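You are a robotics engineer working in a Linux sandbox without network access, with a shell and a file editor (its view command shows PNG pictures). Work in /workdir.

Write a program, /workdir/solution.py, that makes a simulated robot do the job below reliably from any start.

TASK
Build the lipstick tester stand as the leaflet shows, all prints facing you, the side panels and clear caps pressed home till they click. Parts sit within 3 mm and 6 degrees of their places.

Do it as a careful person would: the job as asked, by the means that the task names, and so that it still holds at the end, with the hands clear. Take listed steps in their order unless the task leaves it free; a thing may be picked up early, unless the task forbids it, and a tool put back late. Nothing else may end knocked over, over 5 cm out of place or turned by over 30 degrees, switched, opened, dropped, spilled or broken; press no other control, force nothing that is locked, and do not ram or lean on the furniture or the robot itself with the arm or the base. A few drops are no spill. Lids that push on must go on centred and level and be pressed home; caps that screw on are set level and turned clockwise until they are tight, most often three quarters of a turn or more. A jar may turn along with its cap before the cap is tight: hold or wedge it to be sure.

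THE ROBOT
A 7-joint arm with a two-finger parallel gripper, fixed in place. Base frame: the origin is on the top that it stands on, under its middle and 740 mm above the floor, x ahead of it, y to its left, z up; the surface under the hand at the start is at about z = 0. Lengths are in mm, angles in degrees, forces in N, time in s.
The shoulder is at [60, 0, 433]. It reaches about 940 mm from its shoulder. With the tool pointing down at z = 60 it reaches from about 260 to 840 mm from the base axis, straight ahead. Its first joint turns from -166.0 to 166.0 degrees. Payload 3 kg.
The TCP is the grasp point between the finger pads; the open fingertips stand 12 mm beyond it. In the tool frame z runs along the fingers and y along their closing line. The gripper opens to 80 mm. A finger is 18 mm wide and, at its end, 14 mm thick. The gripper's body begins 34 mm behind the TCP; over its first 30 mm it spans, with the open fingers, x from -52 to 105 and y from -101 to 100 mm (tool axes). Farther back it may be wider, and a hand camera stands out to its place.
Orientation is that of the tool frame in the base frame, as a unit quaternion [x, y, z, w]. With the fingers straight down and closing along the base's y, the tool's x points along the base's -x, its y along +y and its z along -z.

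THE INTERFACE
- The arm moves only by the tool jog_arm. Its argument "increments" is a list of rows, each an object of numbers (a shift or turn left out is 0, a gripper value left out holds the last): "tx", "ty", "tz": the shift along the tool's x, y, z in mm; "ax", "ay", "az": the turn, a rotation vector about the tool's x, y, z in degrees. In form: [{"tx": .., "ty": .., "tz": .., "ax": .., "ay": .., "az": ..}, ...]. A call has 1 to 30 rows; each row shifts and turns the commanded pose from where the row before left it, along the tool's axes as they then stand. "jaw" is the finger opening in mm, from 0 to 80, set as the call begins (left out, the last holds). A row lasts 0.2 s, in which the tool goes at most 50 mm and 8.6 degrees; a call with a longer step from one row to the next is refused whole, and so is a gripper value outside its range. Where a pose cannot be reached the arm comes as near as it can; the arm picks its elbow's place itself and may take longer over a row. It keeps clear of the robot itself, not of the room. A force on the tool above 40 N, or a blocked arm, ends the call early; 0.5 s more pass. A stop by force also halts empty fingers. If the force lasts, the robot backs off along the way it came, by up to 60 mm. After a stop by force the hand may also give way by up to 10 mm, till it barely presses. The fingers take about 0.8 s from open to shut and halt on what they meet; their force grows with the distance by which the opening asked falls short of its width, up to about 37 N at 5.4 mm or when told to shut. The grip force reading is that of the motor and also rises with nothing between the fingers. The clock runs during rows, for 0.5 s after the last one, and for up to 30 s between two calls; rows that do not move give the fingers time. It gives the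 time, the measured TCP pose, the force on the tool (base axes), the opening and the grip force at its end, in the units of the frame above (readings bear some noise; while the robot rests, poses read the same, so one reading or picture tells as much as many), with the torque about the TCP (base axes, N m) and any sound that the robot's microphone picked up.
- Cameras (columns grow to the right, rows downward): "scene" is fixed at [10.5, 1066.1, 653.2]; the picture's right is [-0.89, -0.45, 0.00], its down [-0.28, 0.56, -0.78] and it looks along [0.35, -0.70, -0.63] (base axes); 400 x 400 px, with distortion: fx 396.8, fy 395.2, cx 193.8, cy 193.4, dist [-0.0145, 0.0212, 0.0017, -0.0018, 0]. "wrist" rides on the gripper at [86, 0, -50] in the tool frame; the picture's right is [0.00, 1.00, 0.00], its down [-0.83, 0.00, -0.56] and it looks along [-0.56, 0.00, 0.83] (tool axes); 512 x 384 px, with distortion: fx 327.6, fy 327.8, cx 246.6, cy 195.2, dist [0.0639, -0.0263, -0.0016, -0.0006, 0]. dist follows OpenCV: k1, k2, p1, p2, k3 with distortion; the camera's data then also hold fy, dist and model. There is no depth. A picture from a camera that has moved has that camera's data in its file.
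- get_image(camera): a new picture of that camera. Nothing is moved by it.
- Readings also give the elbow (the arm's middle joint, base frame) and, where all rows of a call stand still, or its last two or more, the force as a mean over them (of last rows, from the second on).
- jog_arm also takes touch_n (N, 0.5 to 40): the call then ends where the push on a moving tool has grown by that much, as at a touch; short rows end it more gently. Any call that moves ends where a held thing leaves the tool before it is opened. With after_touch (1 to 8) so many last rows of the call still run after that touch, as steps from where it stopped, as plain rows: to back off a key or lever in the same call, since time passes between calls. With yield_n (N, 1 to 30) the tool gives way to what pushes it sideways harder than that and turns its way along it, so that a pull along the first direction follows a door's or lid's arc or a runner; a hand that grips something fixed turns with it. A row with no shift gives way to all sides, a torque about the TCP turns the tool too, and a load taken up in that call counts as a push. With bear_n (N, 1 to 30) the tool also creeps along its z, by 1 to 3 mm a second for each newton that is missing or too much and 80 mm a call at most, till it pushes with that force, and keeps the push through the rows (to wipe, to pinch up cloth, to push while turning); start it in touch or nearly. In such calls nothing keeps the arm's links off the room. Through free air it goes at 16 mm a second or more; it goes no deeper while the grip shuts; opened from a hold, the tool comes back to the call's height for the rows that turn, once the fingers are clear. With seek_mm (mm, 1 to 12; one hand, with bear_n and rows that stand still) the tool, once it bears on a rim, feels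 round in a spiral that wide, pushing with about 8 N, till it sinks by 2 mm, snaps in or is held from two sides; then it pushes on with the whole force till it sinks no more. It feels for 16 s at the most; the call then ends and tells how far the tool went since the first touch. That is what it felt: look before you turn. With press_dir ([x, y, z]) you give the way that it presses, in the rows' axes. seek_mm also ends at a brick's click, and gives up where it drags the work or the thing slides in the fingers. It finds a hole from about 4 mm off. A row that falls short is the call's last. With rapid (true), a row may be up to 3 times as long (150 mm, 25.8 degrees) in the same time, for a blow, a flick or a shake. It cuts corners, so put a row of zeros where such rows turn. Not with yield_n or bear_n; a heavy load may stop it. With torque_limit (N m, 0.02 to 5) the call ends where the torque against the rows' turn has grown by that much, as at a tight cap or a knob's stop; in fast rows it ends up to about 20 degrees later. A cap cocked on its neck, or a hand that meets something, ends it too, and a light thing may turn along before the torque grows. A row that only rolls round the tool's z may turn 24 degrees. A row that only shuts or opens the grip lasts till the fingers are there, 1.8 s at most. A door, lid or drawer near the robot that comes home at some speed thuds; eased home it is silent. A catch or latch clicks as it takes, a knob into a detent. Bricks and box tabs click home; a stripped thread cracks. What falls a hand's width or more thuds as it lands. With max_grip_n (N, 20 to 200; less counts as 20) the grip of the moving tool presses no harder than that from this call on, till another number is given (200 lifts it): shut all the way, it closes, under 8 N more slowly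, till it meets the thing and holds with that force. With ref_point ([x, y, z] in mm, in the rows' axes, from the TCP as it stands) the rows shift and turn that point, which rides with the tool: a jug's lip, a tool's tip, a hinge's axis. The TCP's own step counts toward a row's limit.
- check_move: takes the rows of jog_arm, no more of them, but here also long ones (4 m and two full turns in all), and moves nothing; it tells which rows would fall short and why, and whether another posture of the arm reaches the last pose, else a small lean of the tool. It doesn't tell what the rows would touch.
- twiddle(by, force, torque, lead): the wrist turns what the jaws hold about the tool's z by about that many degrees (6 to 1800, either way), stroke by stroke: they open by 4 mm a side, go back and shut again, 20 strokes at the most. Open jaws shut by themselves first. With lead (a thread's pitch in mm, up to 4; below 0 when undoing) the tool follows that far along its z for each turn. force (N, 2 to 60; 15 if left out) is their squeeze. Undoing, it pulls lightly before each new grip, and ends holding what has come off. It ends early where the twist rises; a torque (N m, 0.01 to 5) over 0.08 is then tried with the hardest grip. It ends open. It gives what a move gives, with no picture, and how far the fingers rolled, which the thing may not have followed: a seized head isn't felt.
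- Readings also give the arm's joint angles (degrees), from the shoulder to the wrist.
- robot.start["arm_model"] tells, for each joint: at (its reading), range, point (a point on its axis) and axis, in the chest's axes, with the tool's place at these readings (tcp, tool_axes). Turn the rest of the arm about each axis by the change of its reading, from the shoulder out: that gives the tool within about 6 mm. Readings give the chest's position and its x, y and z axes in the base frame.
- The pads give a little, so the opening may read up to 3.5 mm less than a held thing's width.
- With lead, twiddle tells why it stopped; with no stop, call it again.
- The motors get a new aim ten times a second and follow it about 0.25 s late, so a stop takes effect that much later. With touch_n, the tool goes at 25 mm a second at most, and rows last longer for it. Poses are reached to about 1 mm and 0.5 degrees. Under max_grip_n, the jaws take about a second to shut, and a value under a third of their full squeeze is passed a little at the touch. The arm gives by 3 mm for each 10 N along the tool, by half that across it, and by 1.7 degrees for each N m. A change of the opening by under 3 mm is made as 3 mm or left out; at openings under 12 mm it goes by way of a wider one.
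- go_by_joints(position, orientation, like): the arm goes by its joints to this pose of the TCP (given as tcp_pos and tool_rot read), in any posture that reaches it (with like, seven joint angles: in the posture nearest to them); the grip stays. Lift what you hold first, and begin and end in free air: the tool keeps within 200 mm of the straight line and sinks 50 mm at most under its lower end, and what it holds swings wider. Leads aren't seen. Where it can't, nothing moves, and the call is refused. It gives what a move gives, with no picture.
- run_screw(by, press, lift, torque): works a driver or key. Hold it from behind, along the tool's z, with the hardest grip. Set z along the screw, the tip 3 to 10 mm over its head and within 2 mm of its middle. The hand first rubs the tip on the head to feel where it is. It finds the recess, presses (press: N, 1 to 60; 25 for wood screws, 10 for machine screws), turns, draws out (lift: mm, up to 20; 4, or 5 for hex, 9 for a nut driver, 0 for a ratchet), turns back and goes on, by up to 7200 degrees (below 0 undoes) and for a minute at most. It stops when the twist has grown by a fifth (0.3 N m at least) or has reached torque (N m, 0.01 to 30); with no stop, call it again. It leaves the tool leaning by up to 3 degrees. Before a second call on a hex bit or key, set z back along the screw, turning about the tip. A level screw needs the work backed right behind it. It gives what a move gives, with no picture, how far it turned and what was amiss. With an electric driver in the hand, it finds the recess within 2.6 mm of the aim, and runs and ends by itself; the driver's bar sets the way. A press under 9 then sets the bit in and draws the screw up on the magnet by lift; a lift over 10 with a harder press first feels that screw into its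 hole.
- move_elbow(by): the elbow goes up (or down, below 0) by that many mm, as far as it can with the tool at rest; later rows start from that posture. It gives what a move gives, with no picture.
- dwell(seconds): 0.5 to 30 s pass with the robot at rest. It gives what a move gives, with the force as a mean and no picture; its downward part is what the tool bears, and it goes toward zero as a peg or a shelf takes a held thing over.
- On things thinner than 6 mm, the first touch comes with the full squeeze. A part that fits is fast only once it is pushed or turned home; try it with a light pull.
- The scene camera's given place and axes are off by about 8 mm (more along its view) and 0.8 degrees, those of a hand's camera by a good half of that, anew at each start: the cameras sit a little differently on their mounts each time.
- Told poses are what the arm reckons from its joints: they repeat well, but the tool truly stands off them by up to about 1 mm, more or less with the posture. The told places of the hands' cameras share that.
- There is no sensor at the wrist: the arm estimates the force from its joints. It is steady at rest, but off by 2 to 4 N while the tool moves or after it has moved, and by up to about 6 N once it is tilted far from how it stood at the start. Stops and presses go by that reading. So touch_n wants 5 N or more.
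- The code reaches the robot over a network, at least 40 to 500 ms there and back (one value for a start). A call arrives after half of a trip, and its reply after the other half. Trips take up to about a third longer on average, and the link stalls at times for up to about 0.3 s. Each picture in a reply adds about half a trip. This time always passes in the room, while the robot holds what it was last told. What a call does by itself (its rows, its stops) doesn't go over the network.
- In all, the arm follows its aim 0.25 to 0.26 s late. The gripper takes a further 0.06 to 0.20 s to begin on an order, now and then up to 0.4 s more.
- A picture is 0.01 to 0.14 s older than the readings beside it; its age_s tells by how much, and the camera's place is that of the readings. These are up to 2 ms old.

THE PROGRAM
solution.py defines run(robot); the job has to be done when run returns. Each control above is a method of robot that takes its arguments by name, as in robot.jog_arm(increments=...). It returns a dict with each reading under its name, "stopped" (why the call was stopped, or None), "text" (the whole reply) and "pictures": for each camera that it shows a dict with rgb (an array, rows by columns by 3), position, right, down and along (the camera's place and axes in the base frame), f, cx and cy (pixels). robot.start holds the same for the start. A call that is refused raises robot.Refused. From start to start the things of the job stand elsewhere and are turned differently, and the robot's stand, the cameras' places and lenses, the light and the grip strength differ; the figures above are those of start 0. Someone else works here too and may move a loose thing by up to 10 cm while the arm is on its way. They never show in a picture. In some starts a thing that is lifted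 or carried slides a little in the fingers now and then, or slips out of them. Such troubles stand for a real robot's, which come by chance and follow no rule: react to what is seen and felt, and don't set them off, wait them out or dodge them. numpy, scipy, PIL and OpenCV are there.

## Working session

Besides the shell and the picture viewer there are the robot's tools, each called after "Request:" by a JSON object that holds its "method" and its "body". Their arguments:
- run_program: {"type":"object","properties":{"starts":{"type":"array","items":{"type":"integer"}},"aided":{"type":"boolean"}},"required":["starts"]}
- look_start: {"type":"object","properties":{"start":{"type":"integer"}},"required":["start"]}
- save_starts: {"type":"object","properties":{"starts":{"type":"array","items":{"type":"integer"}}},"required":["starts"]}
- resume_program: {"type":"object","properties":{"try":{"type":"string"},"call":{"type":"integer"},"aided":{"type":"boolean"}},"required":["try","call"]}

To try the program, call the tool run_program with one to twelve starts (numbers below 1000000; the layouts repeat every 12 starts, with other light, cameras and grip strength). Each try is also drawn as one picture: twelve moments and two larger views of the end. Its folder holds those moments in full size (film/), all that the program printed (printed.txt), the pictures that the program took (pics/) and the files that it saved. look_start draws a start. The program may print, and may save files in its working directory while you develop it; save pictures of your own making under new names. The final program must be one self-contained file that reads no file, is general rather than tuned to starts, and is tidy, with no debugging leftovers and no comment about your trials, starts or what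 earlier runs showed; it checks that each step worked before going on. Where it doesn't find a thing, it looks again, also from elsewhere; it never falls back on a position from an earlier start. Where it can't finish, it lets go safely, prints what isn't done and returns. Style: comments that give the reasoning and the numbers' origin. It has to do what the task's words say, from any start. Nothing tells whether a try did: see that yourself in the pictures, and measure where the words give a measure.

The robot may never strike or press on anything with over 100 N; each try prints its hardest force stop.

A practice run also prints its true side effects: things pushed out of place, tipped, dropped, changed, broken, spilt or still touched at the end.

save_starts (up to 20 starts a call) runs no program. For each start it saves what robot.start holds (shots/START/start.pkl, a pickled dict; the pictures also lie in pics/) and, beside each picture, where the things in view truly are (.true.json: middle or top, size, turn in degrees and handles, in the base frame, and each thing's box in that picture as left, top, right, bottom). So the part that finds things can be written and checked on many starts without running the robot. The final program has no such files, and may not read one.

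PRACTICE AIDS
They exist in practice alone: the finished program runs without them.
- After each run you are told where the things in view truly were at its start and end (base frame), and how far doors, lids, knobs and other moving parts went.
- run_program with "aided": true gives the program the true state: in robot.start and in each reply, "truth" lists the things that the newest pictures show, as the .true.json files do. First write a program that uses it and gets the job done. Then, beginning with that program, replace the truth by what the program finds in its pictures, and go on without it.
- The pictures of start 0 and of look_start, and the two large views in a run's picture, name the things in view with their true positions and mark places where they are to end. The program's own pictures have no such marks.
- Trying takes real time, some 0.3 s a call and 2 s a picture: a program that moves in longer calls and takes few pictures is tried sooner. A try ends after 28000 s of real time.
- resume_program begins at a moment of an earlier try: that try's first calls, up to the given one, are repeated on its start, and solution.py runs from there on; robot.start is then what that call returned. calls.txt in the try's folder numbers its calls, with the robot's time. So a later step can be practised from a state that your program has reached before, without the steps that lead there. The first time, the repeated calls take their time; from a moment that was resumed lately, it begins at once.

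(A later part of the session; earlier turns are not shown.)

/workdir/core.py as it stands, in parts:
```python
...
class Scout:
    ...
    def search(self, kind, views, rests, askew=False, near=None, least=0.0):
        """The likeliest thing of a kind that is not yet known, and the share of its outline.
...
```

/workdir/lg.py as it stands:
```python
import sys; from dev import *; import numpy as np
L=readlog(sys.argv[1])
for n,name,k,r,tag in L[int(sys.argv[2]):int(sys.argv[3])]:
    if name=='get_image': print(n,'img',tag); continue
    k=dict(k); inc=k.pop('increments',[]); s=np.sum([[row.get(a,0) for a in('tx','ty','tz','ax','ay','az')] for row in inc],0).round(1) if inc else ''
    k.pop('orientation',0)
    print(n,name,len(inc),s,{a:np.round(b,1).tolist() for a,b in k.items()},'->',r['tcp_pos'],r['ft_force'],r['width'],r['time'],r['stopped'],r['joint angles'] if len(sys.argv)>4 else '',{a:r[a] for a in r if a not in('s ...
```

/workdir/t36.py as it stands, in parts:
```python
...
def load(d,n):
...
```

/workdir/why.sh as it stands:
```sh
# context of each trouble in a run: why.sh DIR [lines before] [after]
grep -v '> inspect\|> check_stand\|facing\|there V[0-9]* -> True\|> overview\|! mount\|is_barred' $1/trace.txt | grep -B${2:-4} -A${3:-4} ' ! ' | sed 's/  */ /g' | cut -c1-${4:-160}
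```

View /workdir/v/a.png

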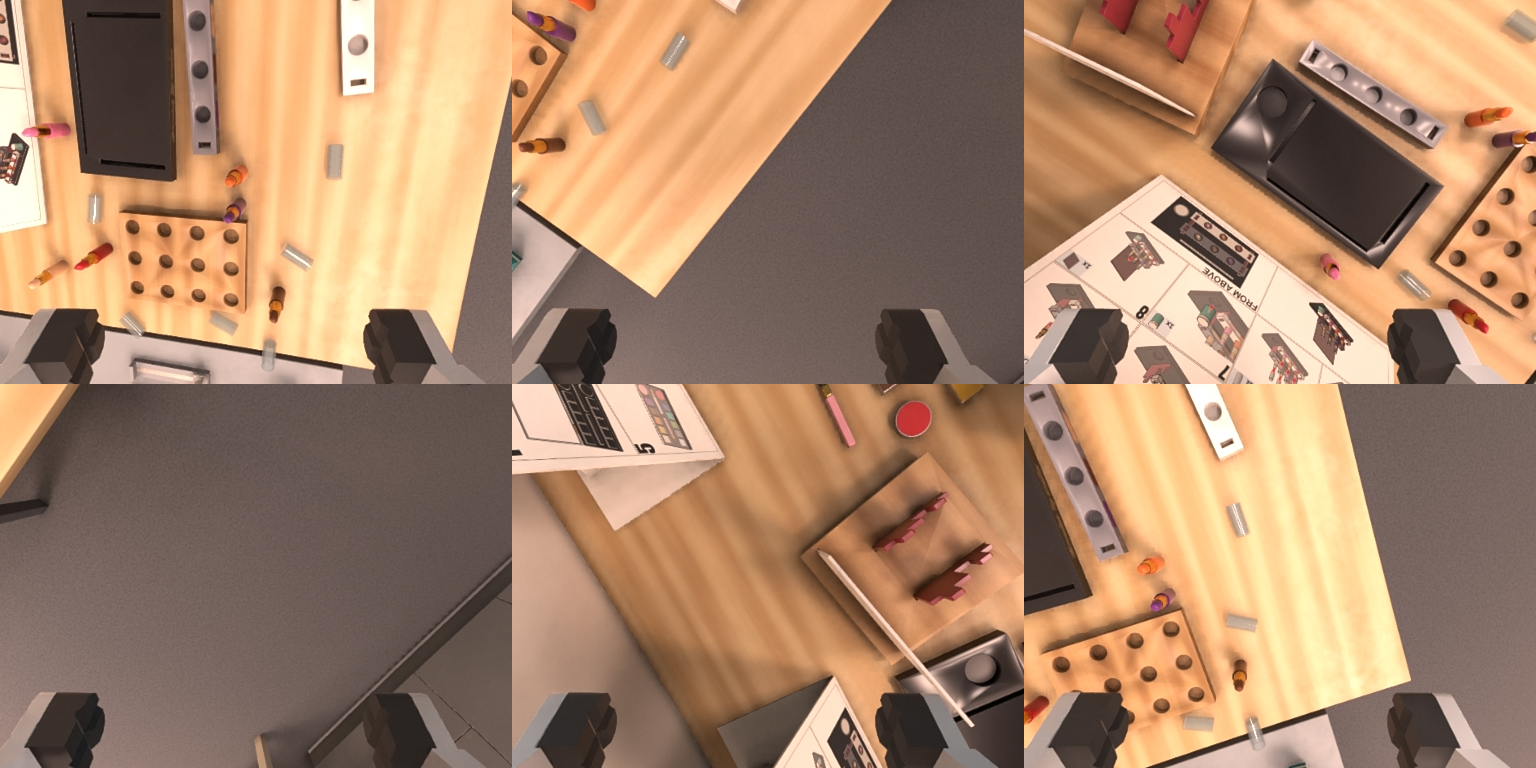

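```bash
cd /workdir; grep -n "!" runs/042_start68/trace.txt | cut -c1-160 | head -12; sh why.sh runs/042_start68 10 10 210 | sed -n 1,95p
```

```text
268: 452  1116  189  ! set_down Lost the cap is not where it should be
269: 452  1116  189 ! mount Lost the cap is not where it should be
304: 540  1324  221  ! set_down Lost the cap is not where it should be
305: 540  1324  221 ! mount Lost the cap is not where it should be
343: 635  1535  251  ! insert Trouble it does not go in
344: 635  1535  251 ! mount Trouble it does not go in
353: 654  1573  256  ! plan NoWay no grasp of the cap has room
355: 654  1573  256 ! mount NoWay no grasp of the cap has room
362: 665  1591  259  ! plan NoWay no grasp of the cap has room
364: 665  1591  259 ! mount NoWay no grasp of the cap has room
371: 676  1611  262  ! plan NoWay no grasp of the cap has room
373: 676  1611  262 ! mount NoWay no grasp of the cap has room
 423 1043 175 > insert seat:cap(26,16)
 430 1065 179 feel_in (569.7 31.4 139.8 y-177.1 t180.0) 21 -> [1.70 True]
 434 1074 179 > mount seat:cap(-82,-40)
 440 1084 182 refine cap(718.3 431.2 10.4 top>130 t90) [V440] -> 0.50 now cap(717.3 431.2 10.4 top>130 t90)
 440 1084 182 refine tray(712.2 288.8 0.0 y-45.1) [V7 V10 V13 V16 V19 V22] -> 0.53 now tray(711.6 288.8 0.0 y-45.2)
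 440 1084 182 refine cap(808.8 382.0 10.4 top>-59 t90) [V7 V10 V13 V16 V19 V22] -> 0.48 now cap(808.9 382.0 10.4 top>-58 t90)
 440 1084 187 plan cap(717.3 431.2 10.4 top>130 t90) (600.6 149.1 74.0 y-132.1) 55 [ruby(600.6 149.1 38.5 y-132.1)] 9 -> [way(c4.4 grasp(-6 0 22 lean90 c4.4) yaw34 tilt15 slack26 o59) (352.8 377.1 10.3 top>0 t9
 440 1084 187 > pick cap(717.3 431.2 10.4 top>130 t90) way(c4.4 grasp(-6 0 22 lean90 c4.4) yaw34 tilt15 slack26 o59) [V440]
 446 1102 188 refine cap(717.3 431.2 10.4 top>130 t90) [V446] -> 0.37 now cap(718.7 431.5 10.4 top>129 t90)
 450 1111 188 > set_down (352.8 377.1 10.3 top>0 t90)
 452 1116 189 ! set_down Lost the cap is not where it should be
 453 1118 189 > find_again cap [[667.8, 451.4, 51.0] [703.9, 447.6, 55.2]]
 469 1155 194 search cap [V456 V461 V469] arr -> [cap(646.0 426.8 10.4 top>-19 t90) 0.44]
 469 1155 194 > mount seat:cap(-28,-40)
 476 1171 196 refine cap(811.7 210.4 10.4 top>-46 t90) [V476] -> 0.43 now cap(812.3 210.0 10.4 top>-45 t90)
 476 1171 196 refine cap(843.3 179.0 10.4 top>135 t90) [V476] -> 0.43 now cap(843.3 179.0 10.4 top>135 t90)
 476 1171 196 refine tray(711.6 288.8 0.0 y-45.2) [V7 V10 V13 V16 V19 V22] -> 0.52 now tray(711.6 289.0 0.0 y-44.9)
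 476 1171 200 plan cap(843.3 179.0 10.4 top>135 t90) (564.4 109.1 74.0 y-132.1) 55 [coral(564.4 109.1 38.5 y-132.1)] 9 -> [way(c2.1 grasp(-6 0 22 lean70 c1.6) yaw135 tilt20 o33) (364.2 196.7 10.3 top>30 t90)]
 476 1171 200 > pick cap(843.3 179.0 10.4 top>135 t90) way(c2.1 grasp(-6 0 22 lean70 c1.6) yaw135 tilt20 o33) [V476]
 483 1189 200 refine cap(843.3 179.0 10.4 top>135 t90) [V483] -> 0.44 now cap(842.0 179.9 10.4 top>135 t90)
 487 1198 200 > set_down (364.2 196.7 10.3 top>30 t90)
--
 512 1258 210 feel_in (559.9 113.1 102.0 top>-42 t135) 21 -> [2.20 True]
 517 1269 210 > mount seat:cap(26,-40)
 523 1279 212 refine cap(808.9 382.0 10.4 top>-58 t90) [V523] -> 0.50 now cap(808.0 380.7 10.4 top>-58 t90)
 530 1296 213 refine cap(808.0 380.7 10.4 top>-58 t90) [V523 V530] -> 0.45 now cap(807.9 381.8 10.4 top>-59 t90)
 530 1296 213 refine cap(830.7 344.4 10.4 top>121 t90) [V523 V530] -> 0.45 now cap(830.7 344.3 10.4 top>121 t90)
 530 1296 214 refine tray(711.6 289.0 0.0 y-44.9) [V7 V10 V13 V16 V19 V22] -> 0.47 now tray(711.6 288.8 0.0 y-45.1)
 530 1296 217 plan cap(830.7 344.3 10.4 top>121 t90) (528.1 69.0 74.0 y-132.1) 55 [peony(528.1 69.0 38.5 y-132.1)] 9 -> [way(c8.4 grasp(-11 0 22 lean93 c5.0) yaw-159 tilt33 slack26 o59) (455.5 446.0 10.3 top>0 
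 530 1296 217 > pick cap(830.7 344.3 10.4 top>121 t90) way(c8.4 grasp(-11 0 22 lean93 c5.0) yaw-159 tilt33 slack26 o59) [V523 V530]
 535 1309 217 refine cap(830.7 344.3 10.4 top>121 t90) [V535] -> 0.55 now cap(829.5 344.1 10.4 top>120 t90)
 539 1318 217 > set_down (455.5 446.0 10.3 top>0 t90)
 540 1324 221 ! set_down Lost the cap is not where it should be
 541 1325 221 > find_again cap [[818.5, 363.2, 96.7] [818.6, 363.1, 41.5]]
 555 1350 225 search cap [V545 V549 V555] arr -> [cap(835.5 308.1 5.0 y103.7) 0.34]
 555 1350 225 search cap [V545 V549 V555] arr -> [cap(834.7 307.7 1.0 y-99.1) 0.46]
 555 1350 225 > mount seat:cap(-82,-40)
 558 1356 225 refine cap(646.0 426.8 10.4 top>-19 t90) [V558] -> 0.48 now cap(646.3 426.3 10.4 top>-19 t90)
 564 1368 227 refine cap(646.3 426.3 10.4 top>-19 t90) [V558 V564] -> 0.45 now cap(646.1 426.4 10.4 top>-19 t90)
 564 1368 227 refine cap(687.6 412.4 10.4 top>161 t90) [V558 V564] -> 0.45 now cap(687.6 412.4 10.4 top>161 t90)
 564 1368 228 refine tray(711.6 288.8 0.0 y-45.1) [V7 V10 V13 V16 V19 V22] -> 0.47 now tray(711.6 288.9 0.0 y-45.2)
 564 1368 228 plan cap(687.6 412.4 10.4 top>161 t90) (600.6 149.1 74.0 y-132.1) 55 [ruby(600.6 149.1 38.5 y-132.1)] 9 -> [way(c7.5 grasp(-6 0 28 lean50 c1.1) yaw161 tilt40 o27) (600.6 149.1 74.0 y-132.1)]
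 564 1368 228 > pick cap(687.6 412.4 10.4 top>161 t90) way(c7.5 grasp(-6 0 28 lean50 c1.1) yaw161 tilt40 o27) [V558 V564]
--
 597 1443 237 plan cap(831.5 308.2 1.3 y-99.2 t4.2) (528.1 69.0 74.0 y-132.1) 55 [peony(528.1 69.0 38.5 y-132.1)] 9 -> [way(c3.0 grasp(0 0 30 lean38 c2.3) yaw-160 tilt34 o33) (528.1 69.0 74.0 y-132.1)]
 597 1443 237 > pick cap(831.5 308.2 1.3 y-99.2 t4.2) way(c3.0 grasp(0 0 30 lean38 c2.3) yaw-160 tilt34 o33) [V589 V592 V597]
 604 1457 238 refine cap(831.5 308.2 1.3 y-99.2 t4.2) [V604] -> 0.52 now cap(831.6 308.2 1.7 y-99.2 t3.5)
 604 1457 239 refine cap(831.6 308.2 1.7 y-99.2 t3.5) [V589 V592 V597 V604] -> 0.41 now cap(831.6 308.3 1.6 y-99.2 t3.7)
 608 1466 239 > insert seat:cap(26,-40)
 614 1486 243 feel_in (528.1 69.0 103.8 top>-27 t142) 21 -> [41.00 False]
 620 1495 244 refine plinth(574.5 61.4 -0.0 y-132.1) [V620] -> 0.66 now plinth(574.4 61.6 -0.0 y-132.1)
 624 1511 247 feel_in (528.1 69.1 103.8 top>-27 t142) 21 -> [41.10 False]
 630 1522 249 refine plinth(574.5 61.5 -0.0 y-132.1) [V630] -> 0.63 now plinth(574.6 61.7 -0.0 y-132.1)
 634 1533 251 feel_in (528.1 69.2 103.8 top>-27 t142) 21 -> [41.10 False]
 635 1535 251 ! insert Trouble it does not go in
 635 1535 251 > set_down (834.4 308.7 45.3 y-159.2 t176.3)
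 641 1553 254 feel_in (833.5 308.6 31.4 top>22 t146) -0.00 -> [0.54 False]
 643 1556 254 > mount seat:cap(26,-40)
 647 1561 254 refine cap(834.4 308.7 45.3 y-159.2 t176.3) [V647] -> 0.44 now cap(835.0 310.3 46.0 y-159.2 t174.6)
 650 1567 255 refine cap(835.0 310.3 46.0 y-159.2 t174.6) [V647 V650] -> 0.38 now cap(834.4 310.0 44.9 y-159.2 t175.3)
 654 1573 256 refine cap(834.4 310.0 44.9 y-159.2 t175.3) [V647 V650 V654] -> 0.42 now cap(834.1 310.1 44.3 y-159.2 t175.6)
 654 1573 256 refine tray(712.3 288.8 0.0 y-45.1) [V7 V10 V13 V16 V19 V22] -> 0.47 now tray(712.0 288.9 0.0 y-45.1)
 654 1573 256 ! plan NoWay no grasp of the cap has room
 654 1573 256 > make_room cap(834.1 310.1 44.3 y-159.2 t175.6)
 654 1573 256 > mount seat:cap(26,-40)
 657 1578 257 refine cap(834.1 310.1 44.3 y-159.2 t175.6) [V657] -> 0.30 now cap(833.8 310.2 44.3 y-159.2 t176.5)
 661 1584 257 refine cap(833.8 310.2 44.3 y-159.2 t176.5) [V657 V661] -> 0.35 now cap(833.9 310.2 44.3 y-159.2 t176.2)
 665 1591 258 refine cap(833.9 310.2 44.3 y-159.2 t176.2) [V657 V661 V665] -> 0.31 now cap(834.0 310.1 44.3 y-159.2 t176.2)
 665 1591 259 refine tray(712.0 288.9 0.0 y-45.1) [V7 V10 V13 V16 V19 V22] -> 0.47 now tray(711.9 288.8 0.0 y-45.1)
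 665 1591 259 ! plan NoWay no grasp of the cap has room
 665 1591 259 > make_room cap(834.0 310.1 44.3 y-159.2 t176.2)
 665 1591 259 > mount seat:cap(26,-40)
 668 1597 259 refine cap(834.0 310.1 44.3 y-159.2 t176.2) [V668] -> 0.27 now cap(833.5 310.1 42.8 y-159.2 t175.5)
 671 1601 260 refine cap(833.5 310.1 42.8 y-159.2 t175.5) [V668 V671] -> 0.34 now cap(834.1 309.5 43.5 y-159.1 t174.5)
 676 1611 261 refine cap(834.1 309.5 43.5 y-159.1 t174.5) [V668 V671 V676] -> 0.32 now cap(834.2 310.3 44.7 y-159.2 t176.5)
 676 1611 262 refine tray(711.9 288.8 0.0 y-45.1) [V7 V10 V13 V16 V19 V22] -> 0.45 now tray(712.2 288.7 0.0 y-45.1)
 676 1611 262 ! plan NoWay no grasp of the cap has room
 676 1611 262 > make_room cap(834.2 310.3 44.7 y-159.2 t176.5)
 676 1611 262 > mount seat:cap(26,-40)
 680 1619 263 refine cap(834.2 310.3 44.7 y-159.2 t176.5) [V680] -> 0.47 now cap(834.5 310.8 45.8 y-159.2 t175.7)
 683 1624 263 refine cap(834.5 310.8 45.8 y-159.2 t175.7) [V680 V683] -> 0.39 now cap(833.8 310.4 44.8 y-159.2 t179.7)
 687 1631 264 refine cap(833.8 310.4 44.8 y-159.2 t179.7) [V680 V683 V687] -> 0.39 now cap(833.5 310.3 44.4 y-159.2 t178.9)
 687 1631 265 refine tray(712.2 288.7 0.0 y-45.1) [V7 V10 V13 V16 V19 V22] -> 0.47 now tray(711.9 289.1 0.0 y-44.8)
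 687 1631 265 ! plan NoWay no grasp of the cap has room
 687 1631 265 > make_room cap(833.5 310.3 44.4 y-159.2 t178.9)
 687 1631 265 > mount seat:cap(26,-40)
 690 1636 266 refine cap(833.5 310.3 44.4 y-159.2 t178.9) [V690] -> 0.52 now cap(833.8 310.7 45.1 y-159.3 t175.2)
 693 1641 266 refine cap(833.8 310.7 45.1 y-159.3 t175.2) [V690 V693] -> 0.37 now cap(833.7 310.1 43.9 y-159.3 t175.5)
 697 1648 267 refine cap(833.7 310.1 43.9 y-159.3 t175.5) [V690 V693 V697] -> 0.34 now cap(833.8 310.1 43.8 y-159.3 t175.4)
 697 1648 268 refine tray(711.9 289.1 0.0 y-44.8) [V7 V10 V13 V16 V19 V22] -> 0.48 now tray(712.0 288.9 0.0 y-45.0)
 697 1648 268 ! plan NoWay no grasp of the cap has room
 697 1648 268 > make_room cap(833.8 310.1 43.8 y-159.3 t175.4)
 697 1648 268 > mount seat:cap(26,-40)
 700 1652 268 refine cap(833.8 310.1 43.8 y-159.3 t175.4) [V700] -> 0.30 now cap(834.9 309.0 43.1 y-159.4 t174.4)
 703 1656 268 refine cap(834.9 309.0 43.1 y-159.4 t174.4) [V700 V703] -> 0.37 now cap(834.2 310.0 44.3 y-159.4 t175.7)
```

```bash
cd /workdir; sh why.sh runs/042_start71 6 6 210; sh why.sh runs/042_start62 5 5 210 | head -40;  grep -h "fit card" runs/042_start6[36]/trace.txt
```

```text
 656 1550 235 plan card(460.6 80.9 3.6 y-91.9) (430.3 373.0 6.0 y-87.9) 34 [] 9 -> [way(c0.0 grasp(28 0 182 lean0 c0.0) yaw88 tilt1 o15) (430.3 373.0 6.0 y-87.9)]
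 656 1550 235 > pick card(460.6 80.9 3.6 y-91.9) way(c0.0 grasp(28 0 182 lean0 c0.0) yaw88 tilt1 o15) [V654 V656]
 662 1561 237 refine card(460.6 80.9 3.6 y-91.9) [V662] -> 0.56 now card(458.7 81.2 3.7 y-91.7)
 662 1561 237 refine card(458.7 81.2 3.7 y-91.7) [V654 V656 V662] -> 0.70 now card(460.6 81.0 3.6 y-92.0)
 666 1569 237 > insert seat:card(-28,60)
 673 1600 238 feel_in (431.4 345.0 188.0 y-87.9 t180.0) 14 -> [18.90 False]
 675 1602 238 ! check_stand NoWay there is no place to look from
 675 1602 238 ! insert NoWay there is no place to look from
 675 1602 238 > set_down (460.6 81.0 3.6 y-92.0)
 680 1629 239 feel_in (461.9 52.9 185.6 y-92.0 t179.3) 22.37 -> [19.08 False]
 683 1634 239 > mount seat:card(-28,60)
 687 1641 241 refine card(460.6 81.0 3.6 y-92.0) [V687] -> 0.78 now card(461.9 83.1 3.6 y-91.9)
 689 1644 242 refine card(461.9 83.1 3.6 y-91.9) [V687 V689] -> 0.76 now card(462.1 83.0 3.6 y-91.9)
 689 1644 242 plan card(462.1 83.0 3.6 y-91.9) (430.3 373.0 6.0 y-87.9) 34 [] 9 -> [way(c0.0 grasp(28 0 182 lean0 c0.0) yaw88 tilt1 o15) (430.3 373.0 6.0 y-87.9)]
 56 70 43 refine tray(711.8 357.0 -0.0 y134.8) [V7 V10 V13 V16 V20 V22] -> 0.60 now tray(711.8 357.0 -0.0 y134.8)
 56 70 43 refine peony(796.4 228.1 -0.0 y40.9) [V7 V10 V13 V16 V20 V22] -> 0.49 now peony(795.9 228.5 -0.0 y40.9)
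 56 70 43 refine violet(840.0 270.3 0.0 y94.3) [V7 V10 V13 V16 V20 V22] -> 0.51 now violet(839.1 270.8 0.0 y94.3)
 56 70 44 refine cocoa(803.1 177.0 0.0 y161.4) [V7 V10 V13 V16 V20 V22] -> 0.44 now cocoa(802.9 177.7 0.0 y161.4)
 56 70 44 refine cap(790.2 277.4 10.3 top>28 t90) [V7 V10 V13 V16 V20 V22] -> 0.38 now cap(790.2 277.8 10.3 top>28 t90)
 56 70 44 ! plan NoWay no grasp of the coral has room
 56 70 44 ! move_aside NoWay no grasp of the coral has room
 56 70 44 > make_room coral(889.1 229.7 -0.0 y-115.9)
 56 70 47 > move_aside cocoa(802.9 177.7 0.0 y161.4)
 59 104 47 refine cocoa(802.9 177.7 0.0 y161.4) [V59] -> 0.50 now cocoa(802.3 177.8 0.0 y161.4)
 59 104 48 refine tray(711.8 357.0 -0.0 y134.8) [V7 V10 V13 V16 V20 V22] -> 0.59 now tray(711.8 357.0 -0.0 y134.8)
 59 104 48 refine peony(795.9 228.5 -0.0 y40.9) [V7 V10 V13 V16 V20 V22] -> 0.51 now peony(795.9 228.4 -0.0 y40.9)
--
 348 867 155 refine peony(795.7 228.7 -0.0 y40.9) [V7 V10 V13 V16 V20 V22] -> 0.51 now peony(796.1 228.6 -0.0 y40.9)
 348 867 159 plan coral(889.7 229.3 -0.0 y-115.9) (593.6 138.5 38.5 y-140.7) 35 [] 9 -> [way(c12.5 grasp(-4 -5 58 lean34 c10.1) yaw-38 tilt34 slack6 o34) (467.2 216.6 0.0 y0.0)]
 348 867 159 > pick coral(889.7 229.3 -0.0 y-115.9) way(c12.5 grasp(-4 -5 58 lean34 c10.1) yaw-38 tilt34 slack6 o34) [V348]
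 353 882 160 refine coral(889.7 229.3 -0.0 y-115.9) [V353] -> 0.59 now coral(890.9 229.6 -0.0 y-115.9)
 357 889 160 > set_down (467.2 216.6 0.0 y0.0)
 366 916 165 ! feel_in Lost the coral is not where it should be
 366 916 165 ! set_down Lost the coral is not where it should be
 367 917 165 > find_again coral [[471.3, 221.7, 89.3] [471.5, 221.5, 94.0]]
 379 947 169 search coral [V371 V374 V379] arr -> [coral(465.2 223.1 -0.0 y106.1) 0.53]
 379 947 169 > mount seat:peony(26,-40)
 383 954 170 refine peony(796.1 228.6 -0.0 y40.9) [V383] -> 0.53 now peony(796.3 228.6 -0.0 y40.9)
 383 954 170 refine tray(711.8 357.0 -0.0 y134.8) [V7 V10 V13 V16 V20 V22] -> 0.61 now tray(711.8 357.1 -0.0 y134.9)
--
 438 1056 183 refine pot(322.9 249.8 -0.0 y-173.1) [V7 V10 V13 V16 V20 V22] -> 0.50 now pot(323.2 250.0 -0.0 y-173.1)
 438 1056 183 plan cap(239.6 282.8 10.3 top>90 t90) (671.2 129.3 110.0 y-140.7) 55 [violet(671.2 129.3 74.5 y-140.7)] 9 -> [way(c1.1 grasp(-6 0 28 lean45 c1.0) yaw90 tilt45 o33) (671.2 129.3 110.0 y-140.7)]
 438 1056 183 > pick cap(239.6 282.8 10.3 top>90 t90) way(c1.1 grasp(-6 0 28 lean45 c1.0) yaw90 tilt45 o33) [V438]
 442 1062 183 refine cap(239.6 282.8 10.3 top>90 t90) [V442] -> 0.48 now cap(239.7 282.9 10.3 top>91 t90)
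 446 1069 183 > insert seat:cap(-82,16)
 450 1079 186 ! insert Lost the cap is not where it should be
 451 1080 186 > find_again cap [[515.4, 279.6, 120.8] [479.8, 298.5, 107.5]]
 463 1100 190 search cap [V454 V458 V463] arr -> [cap(512.0 301.1 10.4 top>79 t90) 0.46]
 463 1100 190 > mount seat:cap(-28,16)
 468 1109 192 refine cap(554.4 435.0 10.4 top>-110 t90) [V468] -> 0.42 now cap(554.0 434.7 10.4 top>-111 t90)
 468 1109 192 refine cap(538.6 393.6 10.4 top>69 t90) [V468] -> 0.42 now cap(538.6 393.6 10.4 top>69 t90)
--
 643 1501 250 refine cap(767.3 472.9 10.4 top>177 t90) [V643] -> 0.52 now cap(766.0 473.4 10.4 top>178 t90)
 647 1509 250 > set_down (346.6 393.5 10.3 top>30 t90)
 678  1630  239    fit card(378.0 -451.2 6.0 y-179.6) 0.54
 682  1638  240    fit card(377.9 -451.4 6.0 y-179.6) 0.47
 685  1642  241    fit card(377.9 -451.4 6.0 y-179.7) 0.55
 713  1692  246    fit card(378.4 -451.5 6.0 y-179.7) 0.55
 630  1380  228    fit card(560.4 11.3 6.0 y-134.0) 0.58
 634  1387  230    fit card(560.5 11.3 6.0 y-134.0) 0.55
 636  1390  231    fit card(560.5 11.2 6.0 y-134.0) 0.55
 666  1442  237    fit card(561.5 9.7 10.7 y-134.8) 0.61
 669  1446  238    fit card(561.9 10.0 8.4 y-133.9) 0.47
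 672  1451  239    fit card(561.8 10.0 7.8 y-133.9) 0.48
 700  1495  243    fit card(559.8 10.7 6.0 y-133.9) 0.55
```

Request:
{"method": "save_starts", "body": {"starts": [200,201,202,203,204,205,206,207,208,209,210,211,212,213,214,215,216,217,218,219]}}

```text
shots/200: start.pkl, pics/000_scene.true.json, pics/000_wrist.true.json
shots/201: start.pkl, pics/000_scene.true.json, pics/000_wrist.true.json
shots/202: start.pkl, pics/000_scene.true.json, pics/000_wrist.true.json
shots/203: start.pkl, pics/000_scene.true.json, pics/000_wrist.true.json
shots/204: start.pkl, pics/000_scene.true.json, pics/000_wrist.true.json
shots/205: start.pkl, pics/000_scene.true.json, pics/000_wrist.true.json
shots/206: start.pkl, pics/000_scene.true.json, pics/000_wrist.true.json
shots/207: start.pkl, pics/000_scene.true.json, pics/000_wrist.true.json
shots/208: start.pkl, pics/000_scene.true.json, pics/000_wrist.true.json
shots/209: start.pkl, pics/000_scene.true.json, pics/000_wrist.true.json
shots/210: start.pkl, pics/000_scene.true.json, pics/000_wrist.true.json
shots/211: start.pkl, pics/000_scene.true.json, pics/000_wrist.true.json
shots/212: start.pkl, pics/000_scene.true.json, pics/000_wrist.true.json
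shots/213: start.pkl, pics/000_scene.true.json, pics/000_wrist.true.json
shots/214: start.pkl, pics/000_scene.true.json, pics/000_wrist.true.json
shots/215: start.pkl, pics/000_scene.true.json, pics/000_wrist.true.json
shots/216: start.pkl, pics/000_scene.true.json, pics/000_wrist.true.json
shots/217: start.pkl, pics/000_scene.true.json, pics/000_wrist.true.json
shots/218: start.pkl, pics/000_scene.true.json, pics/000_wrist.true.json
shots/219: start.pkl, pics/000_scene.true.json, pics/000_wrist.true.json
```

```bash
cd /workdir; python3 lg.py runs/042_start71 665 682 | cut -c1-260; cat > t45.py <<'EOF'
import glob,re,sys,collections
st=collections.defaultdict(lambda:[0,0,[]])
for d in sorted(glob.glob('runs/03[3-7]_*')+glob.glob('runs/04[2-9]_*')+glob.glob('runs/05*')):
    try: L=open(d+'/trace.txt').read().split('\n')
    except: continue
    for i,l in enumerate(L):
        m=re.search(r'> pick (\w+)\((.*?)\) way\(c\S+ grasp\((.*?)\) yaw\S+ tilt\S+ (slack\d+)?',l)
        if not m: continue
        kind=m[1] if m[1] in('cap','card','panel','pot','white','grey') else 'lip'
        key=(kind,'end' if m[4] and int(m[4][5:])>=20 else 'skew' if m[4] else 'plain','lying' if 't90' in m[2] else '')
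        out=None
        for l2 in L[i+1:i+14]:
            if re.search(r'> (pick|mount|move_aside|verify|press|inspect)',l2): break
            m2=re.search(r'! (\w+) Lost',l2)
            if m2: out=m2[1]; break
        st[key][0]+=1
        if out and not(out=='pick' and int(l2[:4])-int(l[:4])<=7 and 'refine' in L[i+1] and float(L[i+1].split('-> ')[1][:4])<.16): st[key][1]+=1; st[key][2].append(d[5:].replace('_start','/')+':'+l2[:4].strip()+out[0])
for k in sorted(st): print(k,st[k][0],st[k][1],' '.join(st[k][2]))
EOF
python3 t45.py
```

```text
665 jog_arm 2 [ 0. -0.  0.  0.  0.  0.] {'jaw': 0.0, 'max_grip_n': 200} -> [461.5, 53.0, 185.7] [-0.5, 0.0, -0.4] 2.8 1567.3 None  {}
666 jog_arm 2 [ -0.    0.3 -20.    0.    0.    0. ] {} -> [462.1, 52.8, 205.4] [0.9, 1.1, -2.0] 2.4 1569.1 None  {}
667 jog_arm 2 [  0.1   0.4 -44.8   0.2  -0.2  -0.1] {} -> [461.4, 52.5, 250.8] [0.8, 1.3, -1.1] 2.2 1571.6 None  {}
668 go_by_joints 0  {'position': [431.4, 345.0, 222.0], 'like': [42.9, 13.8, 0.0, 136.2, -0.0, 30.0, -49.2]} -> [431.8, 344.1, 222.9] [0.8, -1.8, -0.1] 2.2 1574.2 None  {}
669 jog_arm 1 [ 0.  0.  0. -0.  0. -0.] {} -> [431.0, 345.2, 222.6] [1.3, -1.4, 0.0] 2.2 1576.2 None  {}
670 img 
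671 jog_arm 17 [ 0.  0. 40.  0.  0.  0.] {'touch_n': 5} -> [431.8, 345.4, 206.8] [2.1, 0.3, 0.5] 2.2 1579.7 stopped in row 9: the force on the tool changed by as much as was asked; the commanded pose now lies on the row's line, as far along as the tool got  {'
672 jog_arm 9 [0. 0. 0. 0. 0. 0.] {'bear_n': 12, 'press_dir': [0.0, 0.0, 1.0]} -> [432.9, 345.6, 206.6] [1.1, -1.4, 12.7] 2.2 1582.5 None  {}
673 jog_arm 3 [-0.  0.  0.  0.  0.  0.] {'bear_n': 12, 'press_dir': [0.0, 0.0, 1.0], 'seek_mm': 3} -> [432.9, 344.9, 206.9] [1.4, 4.5, 5.5] 2.2 1599.6 None  {'the tool went since the first touch': [0.1, -0.9, 0.3]}
674 jog_arm 2 [ -0.3   1.5 -15.1  -0.1   0.2   0.6] {} -> [430.5, 344.0, 218.6] [1.2, 1.6, -2.7] 2.2 1601.0 None  {}
675 jog_arm 1 [-1.  -0.9 -3.4  0.1  0.1 -0. ] {} -> [431.5, 344.7, 221.4] [0.7, 0.1, -3.8] 2.2 1602.1 None  {}
676 go_by_joints 0  {'position': [461.9, 52.9, 240.6], 'like': [7.5, -2.2, -0.1, 154.9, 0.3, 28.1, -80.7]} -> [461.8, 51.8, 241.4] [0.0, 0.1, -1.4] 2.2 1605.6 None  {}
677 jog_arm 1 [ 0.  -0.3 20.   0.  -0.   0. ] {} -> [462.0, 52.8, 220.5] [0.0, 0.6, 0.4] 2.2 1606.7 None  {}
678 jog_arm 17 [ 0.  -0.5 41.   0.   0.   0. ] {'touch_n': 5} -> [461.9, 52.7, 205.0] [-1.7, 0.1, -0.1] 2.2 1609.4 stopped in row 8: the force on the tool changed by as much as was asked; the commanded pose now lies on the row's line, as far along as the tool 
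679 jog_arm 9 [0. 0. 0. 0. 0. 0.] {'bear_n': 12, 'press_dir': [0.0, -0.0, 1.0]} -> [463.4, 53.4, 204.3] [-2.2, 1.7, 11.0] 2.2 1612.1 None  {}
680 jog_arm 3 [0. 0. 0. 0. 0. 0.] {'bear_n': 12, 'press_dir': [-0.0, -0.0, 1.0], 'seek_mm': 3} -> [463.7, 55.8, 204.7] [0.1, -5.4, 7.5] 2.2 1629.3 None  {'the tool went since the first touch': [0.3, 2.5, 0.1]}
681 jog_arm 2 [0. 0. 0. 0. 0. 0.] {'jaw': 14.8} -> [463.5, 55.7, 204.7] [1.0, -1.5, -0.8] 14.4 1631.3 None  {}
('cap', 'end', 'lying') 44 4 035/41:728s 037/49:62p 042/68:452s 042/68:540s
('cap', 'plain', '') 3 0 
('cap', 'plain', 'lying') 170 5 035/41:565i 037/52:513i 037/53:613i 042/62:450i 042/62:689i
('cap', 'skew', 'lying') 6 0 
('card', 'plain', '') 24 0 
('grey', 'plain', '') 24 0 
('lip', 'plain', '') 137 0 
('lip', 'skew', '') 4 1 042/62:366f
('panel', 'plain', '') 50 2 035/40:141p 035/40:178p
('pot', 'plain', '') 25 0 
('white', 'plain', '') 25 0 
```

Request:
{"method": "save_starts", "body": {"starts": [220,221,222,223,224,225,226,227,228,229,230,231,232,233,234,235,236,237,238,239]}}

```text
shots/220: start.pkl, pics/000_scene.true.json, pics/000_wrist.true.json
shots/221: start.pkl, pics/000_scene.true.json, pics/000_wrist.true.json
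shots/222: start.pkl, pics/000_scene.true.json, pics/000_wrist.true.json
shots/223: start.pkl, pics/000_scene.true.json, pics/000_wrist.true.json
shots/224: start.pkl, pics/000_scene.true.json, pics/000_wrist.true.json
shots/225: start.pkl, pics/000_scene.true.json, pics/000_wrist.true.json
shots/226: start.pkl, pics/000_scene.true.json, pics/000_wrist.true.json
shots/227: start.pkl, pics/000_scene.true.json, pics/000_wrist.true.json
shots/228: start.pkl, pics/000_scene.true.json, pics/000_wrist.true.json
shots/229: start.pkl, pics/000_scene.true.json, pics/000_wrist.true.json
shots/230: start.pkl, pics/000_scene.true.json, pics/000_wrist.true.json
shots/231: start.pkl, pics/000_scene.true.json, pics/000_wrist.true.json
shots/232: start.pkl, pics/000_scene.true.json, pics/000_wrist.true.json
shots/233: start.pkl, pics/000_scene.true.json, pics/000_wrist.true.json
shots/234: start.pkl, pics/000_scene.true.json, pics/000_wrist.true.json
shots/235: start.pkl, pics/000_scene.true.json, pics/000_wrist.true.json
shots/236: start.pkl, pics/000_scene.true.json, pics/000_wrist.true.json
shots/237: start.pkl, pics/000_scene.true.json, pics/000_wrist.true.json
shots/238: start.pkl, pics/000_scene.true.json, pics/000_wrist.true.json
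shots/239: start.pkl, pics/000_scene.true.json, pics/000_wrist.true.json
```

Request:
{"method": "save_starts", "body": {"starts": [240,241,242,243,244,245,246,247,248,249,250,251,252,253,254,255,256,257,258,259]}}

```text
shots/240: start.pkl, pics/000_scene.true.json, pics/000_wrist.true.json
shots/241: start.pkl, pics/000_scene.true.json, pics/000_wrist.true.json
shots/242: start.pkl, pics/000_scene.true.json, pics/000_wrist.true.json
shots/243: start.pkl, pics/000_scene.true.json, pics/000_wrist.true.json
shots/244: start.pkl, pics/000_scene.true.json, pics/000_wrist.true.json
shots/245: start.pkl, pics/000_scene.true.json, pics/000_wrist.true.json
shots/246: start.pkl, pics/000_scene.true.json, pics/000_wrist.true.json
shots/247: start.pkl, pics/000_scene.true.json, pics/000_wrist.true.json
shots/248: start.pkl, pics/000_scene.true.json, pics/000_wrist.true.json
shots/249: start.pkl, pics/000_scene.true.json, pics/000_wrist.true.json
shots/250: start.pkl, pics/000_scene.true.json, pics/000_wrist.true.json
shots/251: start.pkl, pics/000_scene.true.json, pics/000_wrist.true.json
shots/252: start.pkl, pics/000_scene.true.json, pics/000_wrist.true.json
shots/253: start.pkl, pics/000_scene.true.json, pics/000_wrist.true.json
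shots/254: start.pkl, pics/000_scene.true.json, pics/000_wrist.true.json
shots/255: start.pkl, pics/000_scene.true.json, pics/000_wrist.true.json
shots/256: start.pkl, pics/000_scene.true.json, pics/000_wrist.true.json
shots/257: start.pkl, pics/000_scene.true.json, pics/000_wrist.true.json
shots/258: start.pkl, pics/000_scene.true.json, pics/000_wrist.true.json
shots/259: start.pkl, pics/000_scene.true.json, pics/000_wrist.true.json
```

Request:
{"method": "save_starts", "body": {"starts": [260,261,262,263,264,265,266,267,268,269,270,271,272,273,274,275,276,277,278,279]}}

```text
shots/260: start.pkl, pics/000_scene.true.json, pics/000_wrist.true.json
shots/261: start.pkl, pics/000_scene.true.json, pics/000_wrist.true.json
shots/262: start.pkl, pics/000_scene.true.json, pics/000_wrist.true.json
shots/263: start.pkl, pics/000_scene.true.json, pics/000_wrist.true.json
shots/264: start.pkl, pics/000_scene.true.json, pics/000_wrist.true.json
shots/265: start.pkl, pics/000_scene.true.json, pics/000_wrist.true.json
shots/266: start.pkl, pics/000_scene.true.json, pics/000_wrist.true.json
shots/267: start.pkl, pics/000_scene.true.json, pics/000_wrist.true.json
shots/268: start.pkl, pics/000_scene.true.json, pics/000_wrist.true.json
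shots/269: start.pkl, pics/000_scene.true.json, pics/000_wrist.true.json
shots/270: start.pkl, pics/000_scene.true.json, pics/000_wrist.true.json
shots/271: start.pkl, pics/000_scene.true.json, pics/000_wrist.true.json
shots/272: start.pkl, pics/000_scene.true.json, pics/000_wrist.true.json
shots/273: start.pkl, pics/000_scene.true.json, pics/000_wrist.true.json
shots/274: start.pkl, pics/000_scene.true.json, pics/000_wrist.true.json
shots/275: start.pkl, pics/000_scene.true.json, pics/000_wrist.true.json
shots/276: start.pkl, pics/000_scene.true.json, pics/000_wrist.true.json
shots/277: start.pkl, pics/000_scene.true.json, pics/000_wrist.true.json
shots/278: start.pkl, pics/000_scene.true.json, pics/000_wrist.true.json
shots/279: start.pkl, pics/000_scene.true.json, pics/000_wrist.true.json
```

Request:
{"method": "save_starts", "body": {"starts": [280,281,282,283,284,285,286,287,288,289,290,291,292,293,294,295,296,297,298,299]}}

```text
shots/280: start.pkl, pics/000_scene.true.json, pics/000_wrist.true.json
shots/281: start.pkl, pics/000_scene.true.json, pics/000_wrist.true.json
shots/282: start.pkl, pics/000_scene.true.json, pics/000_wrist.true.json
shots/283: start.pkl, pics/000_scene.true.json, pics/000_wrist.true.json
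shots/284: start.pkl, pics/000_scene.true.json, pics/000_wrist.true.json
shots/285: start.pkl, pics/000_scene.true.json, pics/000_wrist.true.json
shots/286: start.pkl, pics/000_scene.true.json, pics/000_wrist.true.json
shots/287: start.pkl, pics/000_scene.true.json, pics/000_wrist.true.json
shots/288: start.pkl, pics/000_scene.true.json, pics/000_wrist.true.json
shots/289: start.pkl, pics/000_scene.true.json, pics/000_wrist.true.json
shots/290: start.pkl, pics/000_scene.true.json, pics/000_wrist.true.json
shots/291: start.pkl, pics/000_scene.true.json, pics/000_wrist.true.json
shots/292: start.pkl, pics/000_scene.true.json, pics/000_wrist.true.json
shots/293: start.pkl, pics/000_scene.true.json, pics/000_wrist.true.json
shots/294: start.pkl, pics/000_scene.true.json, pics/000_wrist.true.json
shots/295: start.pkl, pics/000_scene.true.json, pics/000_wrist.true.json
shots/296: start.pkl, pics/000_scene.true.json, pics/000_wrist.true.json
shots/297: start.pkl, pics/000_scene.true.json, pics/000_wrist.true.json
shots/298: start.pkl, pics/000_scene.true.json, pics/000_wrist.true.json
shots/299: start.pkl, pics/000_scene.true.json, pics/000_wrist.true.json
```

```bash
cd /workdir; cat > t46.py <<'EOF'
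import pickle,numpy as np,cv2,sys
ims=[]
for s in range(200,300):
    st=pickle.load(open(f'shots/{s}/start.pkl','rb')); im=cv2.resize(st['pictures']['wrist']['rgb'],(160,120),interpolation=cv2.INTER_AREA)
    cv2.putText(im,str(s),(2,12),0,.45,(0,255,0),1); ims.append(im)
    if s==200: P=[]
    P.append(st['tcp_pos']+st['joint angles']+st['tool_rot'])
P=np.array(P); print(P.min(0),P.max(0)); print(np.sort(P[:,2])[:10])
cv2.imwrite('v/a.png',np.vstack([np.hstack(ims[i:i+10]) for i in range(0,100,10)])[...,::-1])
EOF
python3 t46.py
```

```text
[-3.190e+01 -5.138e+02  2.431e+02 -8.990e+01 -2.270e+01 -5.610e+01
  1.127e+02 -1.400e+01  2.870e+01 -9.080e+01 -2.000e-03  1.000e+00
 -1.000e-03 -1.000e-03] [6.311e+02 5.567e+02 3.501e+02 1.033e+02 2.470e+01 4.690e+01 1.587e+02
 1.640e+01 4.860e+01 9.300e+01 2.000e-03 1.000e+00 1.000e-03 1.000e-03]
[243.1 243.7 244.  247.1 248.1 249.8 249.9 252.1 252.4 252.7]
```

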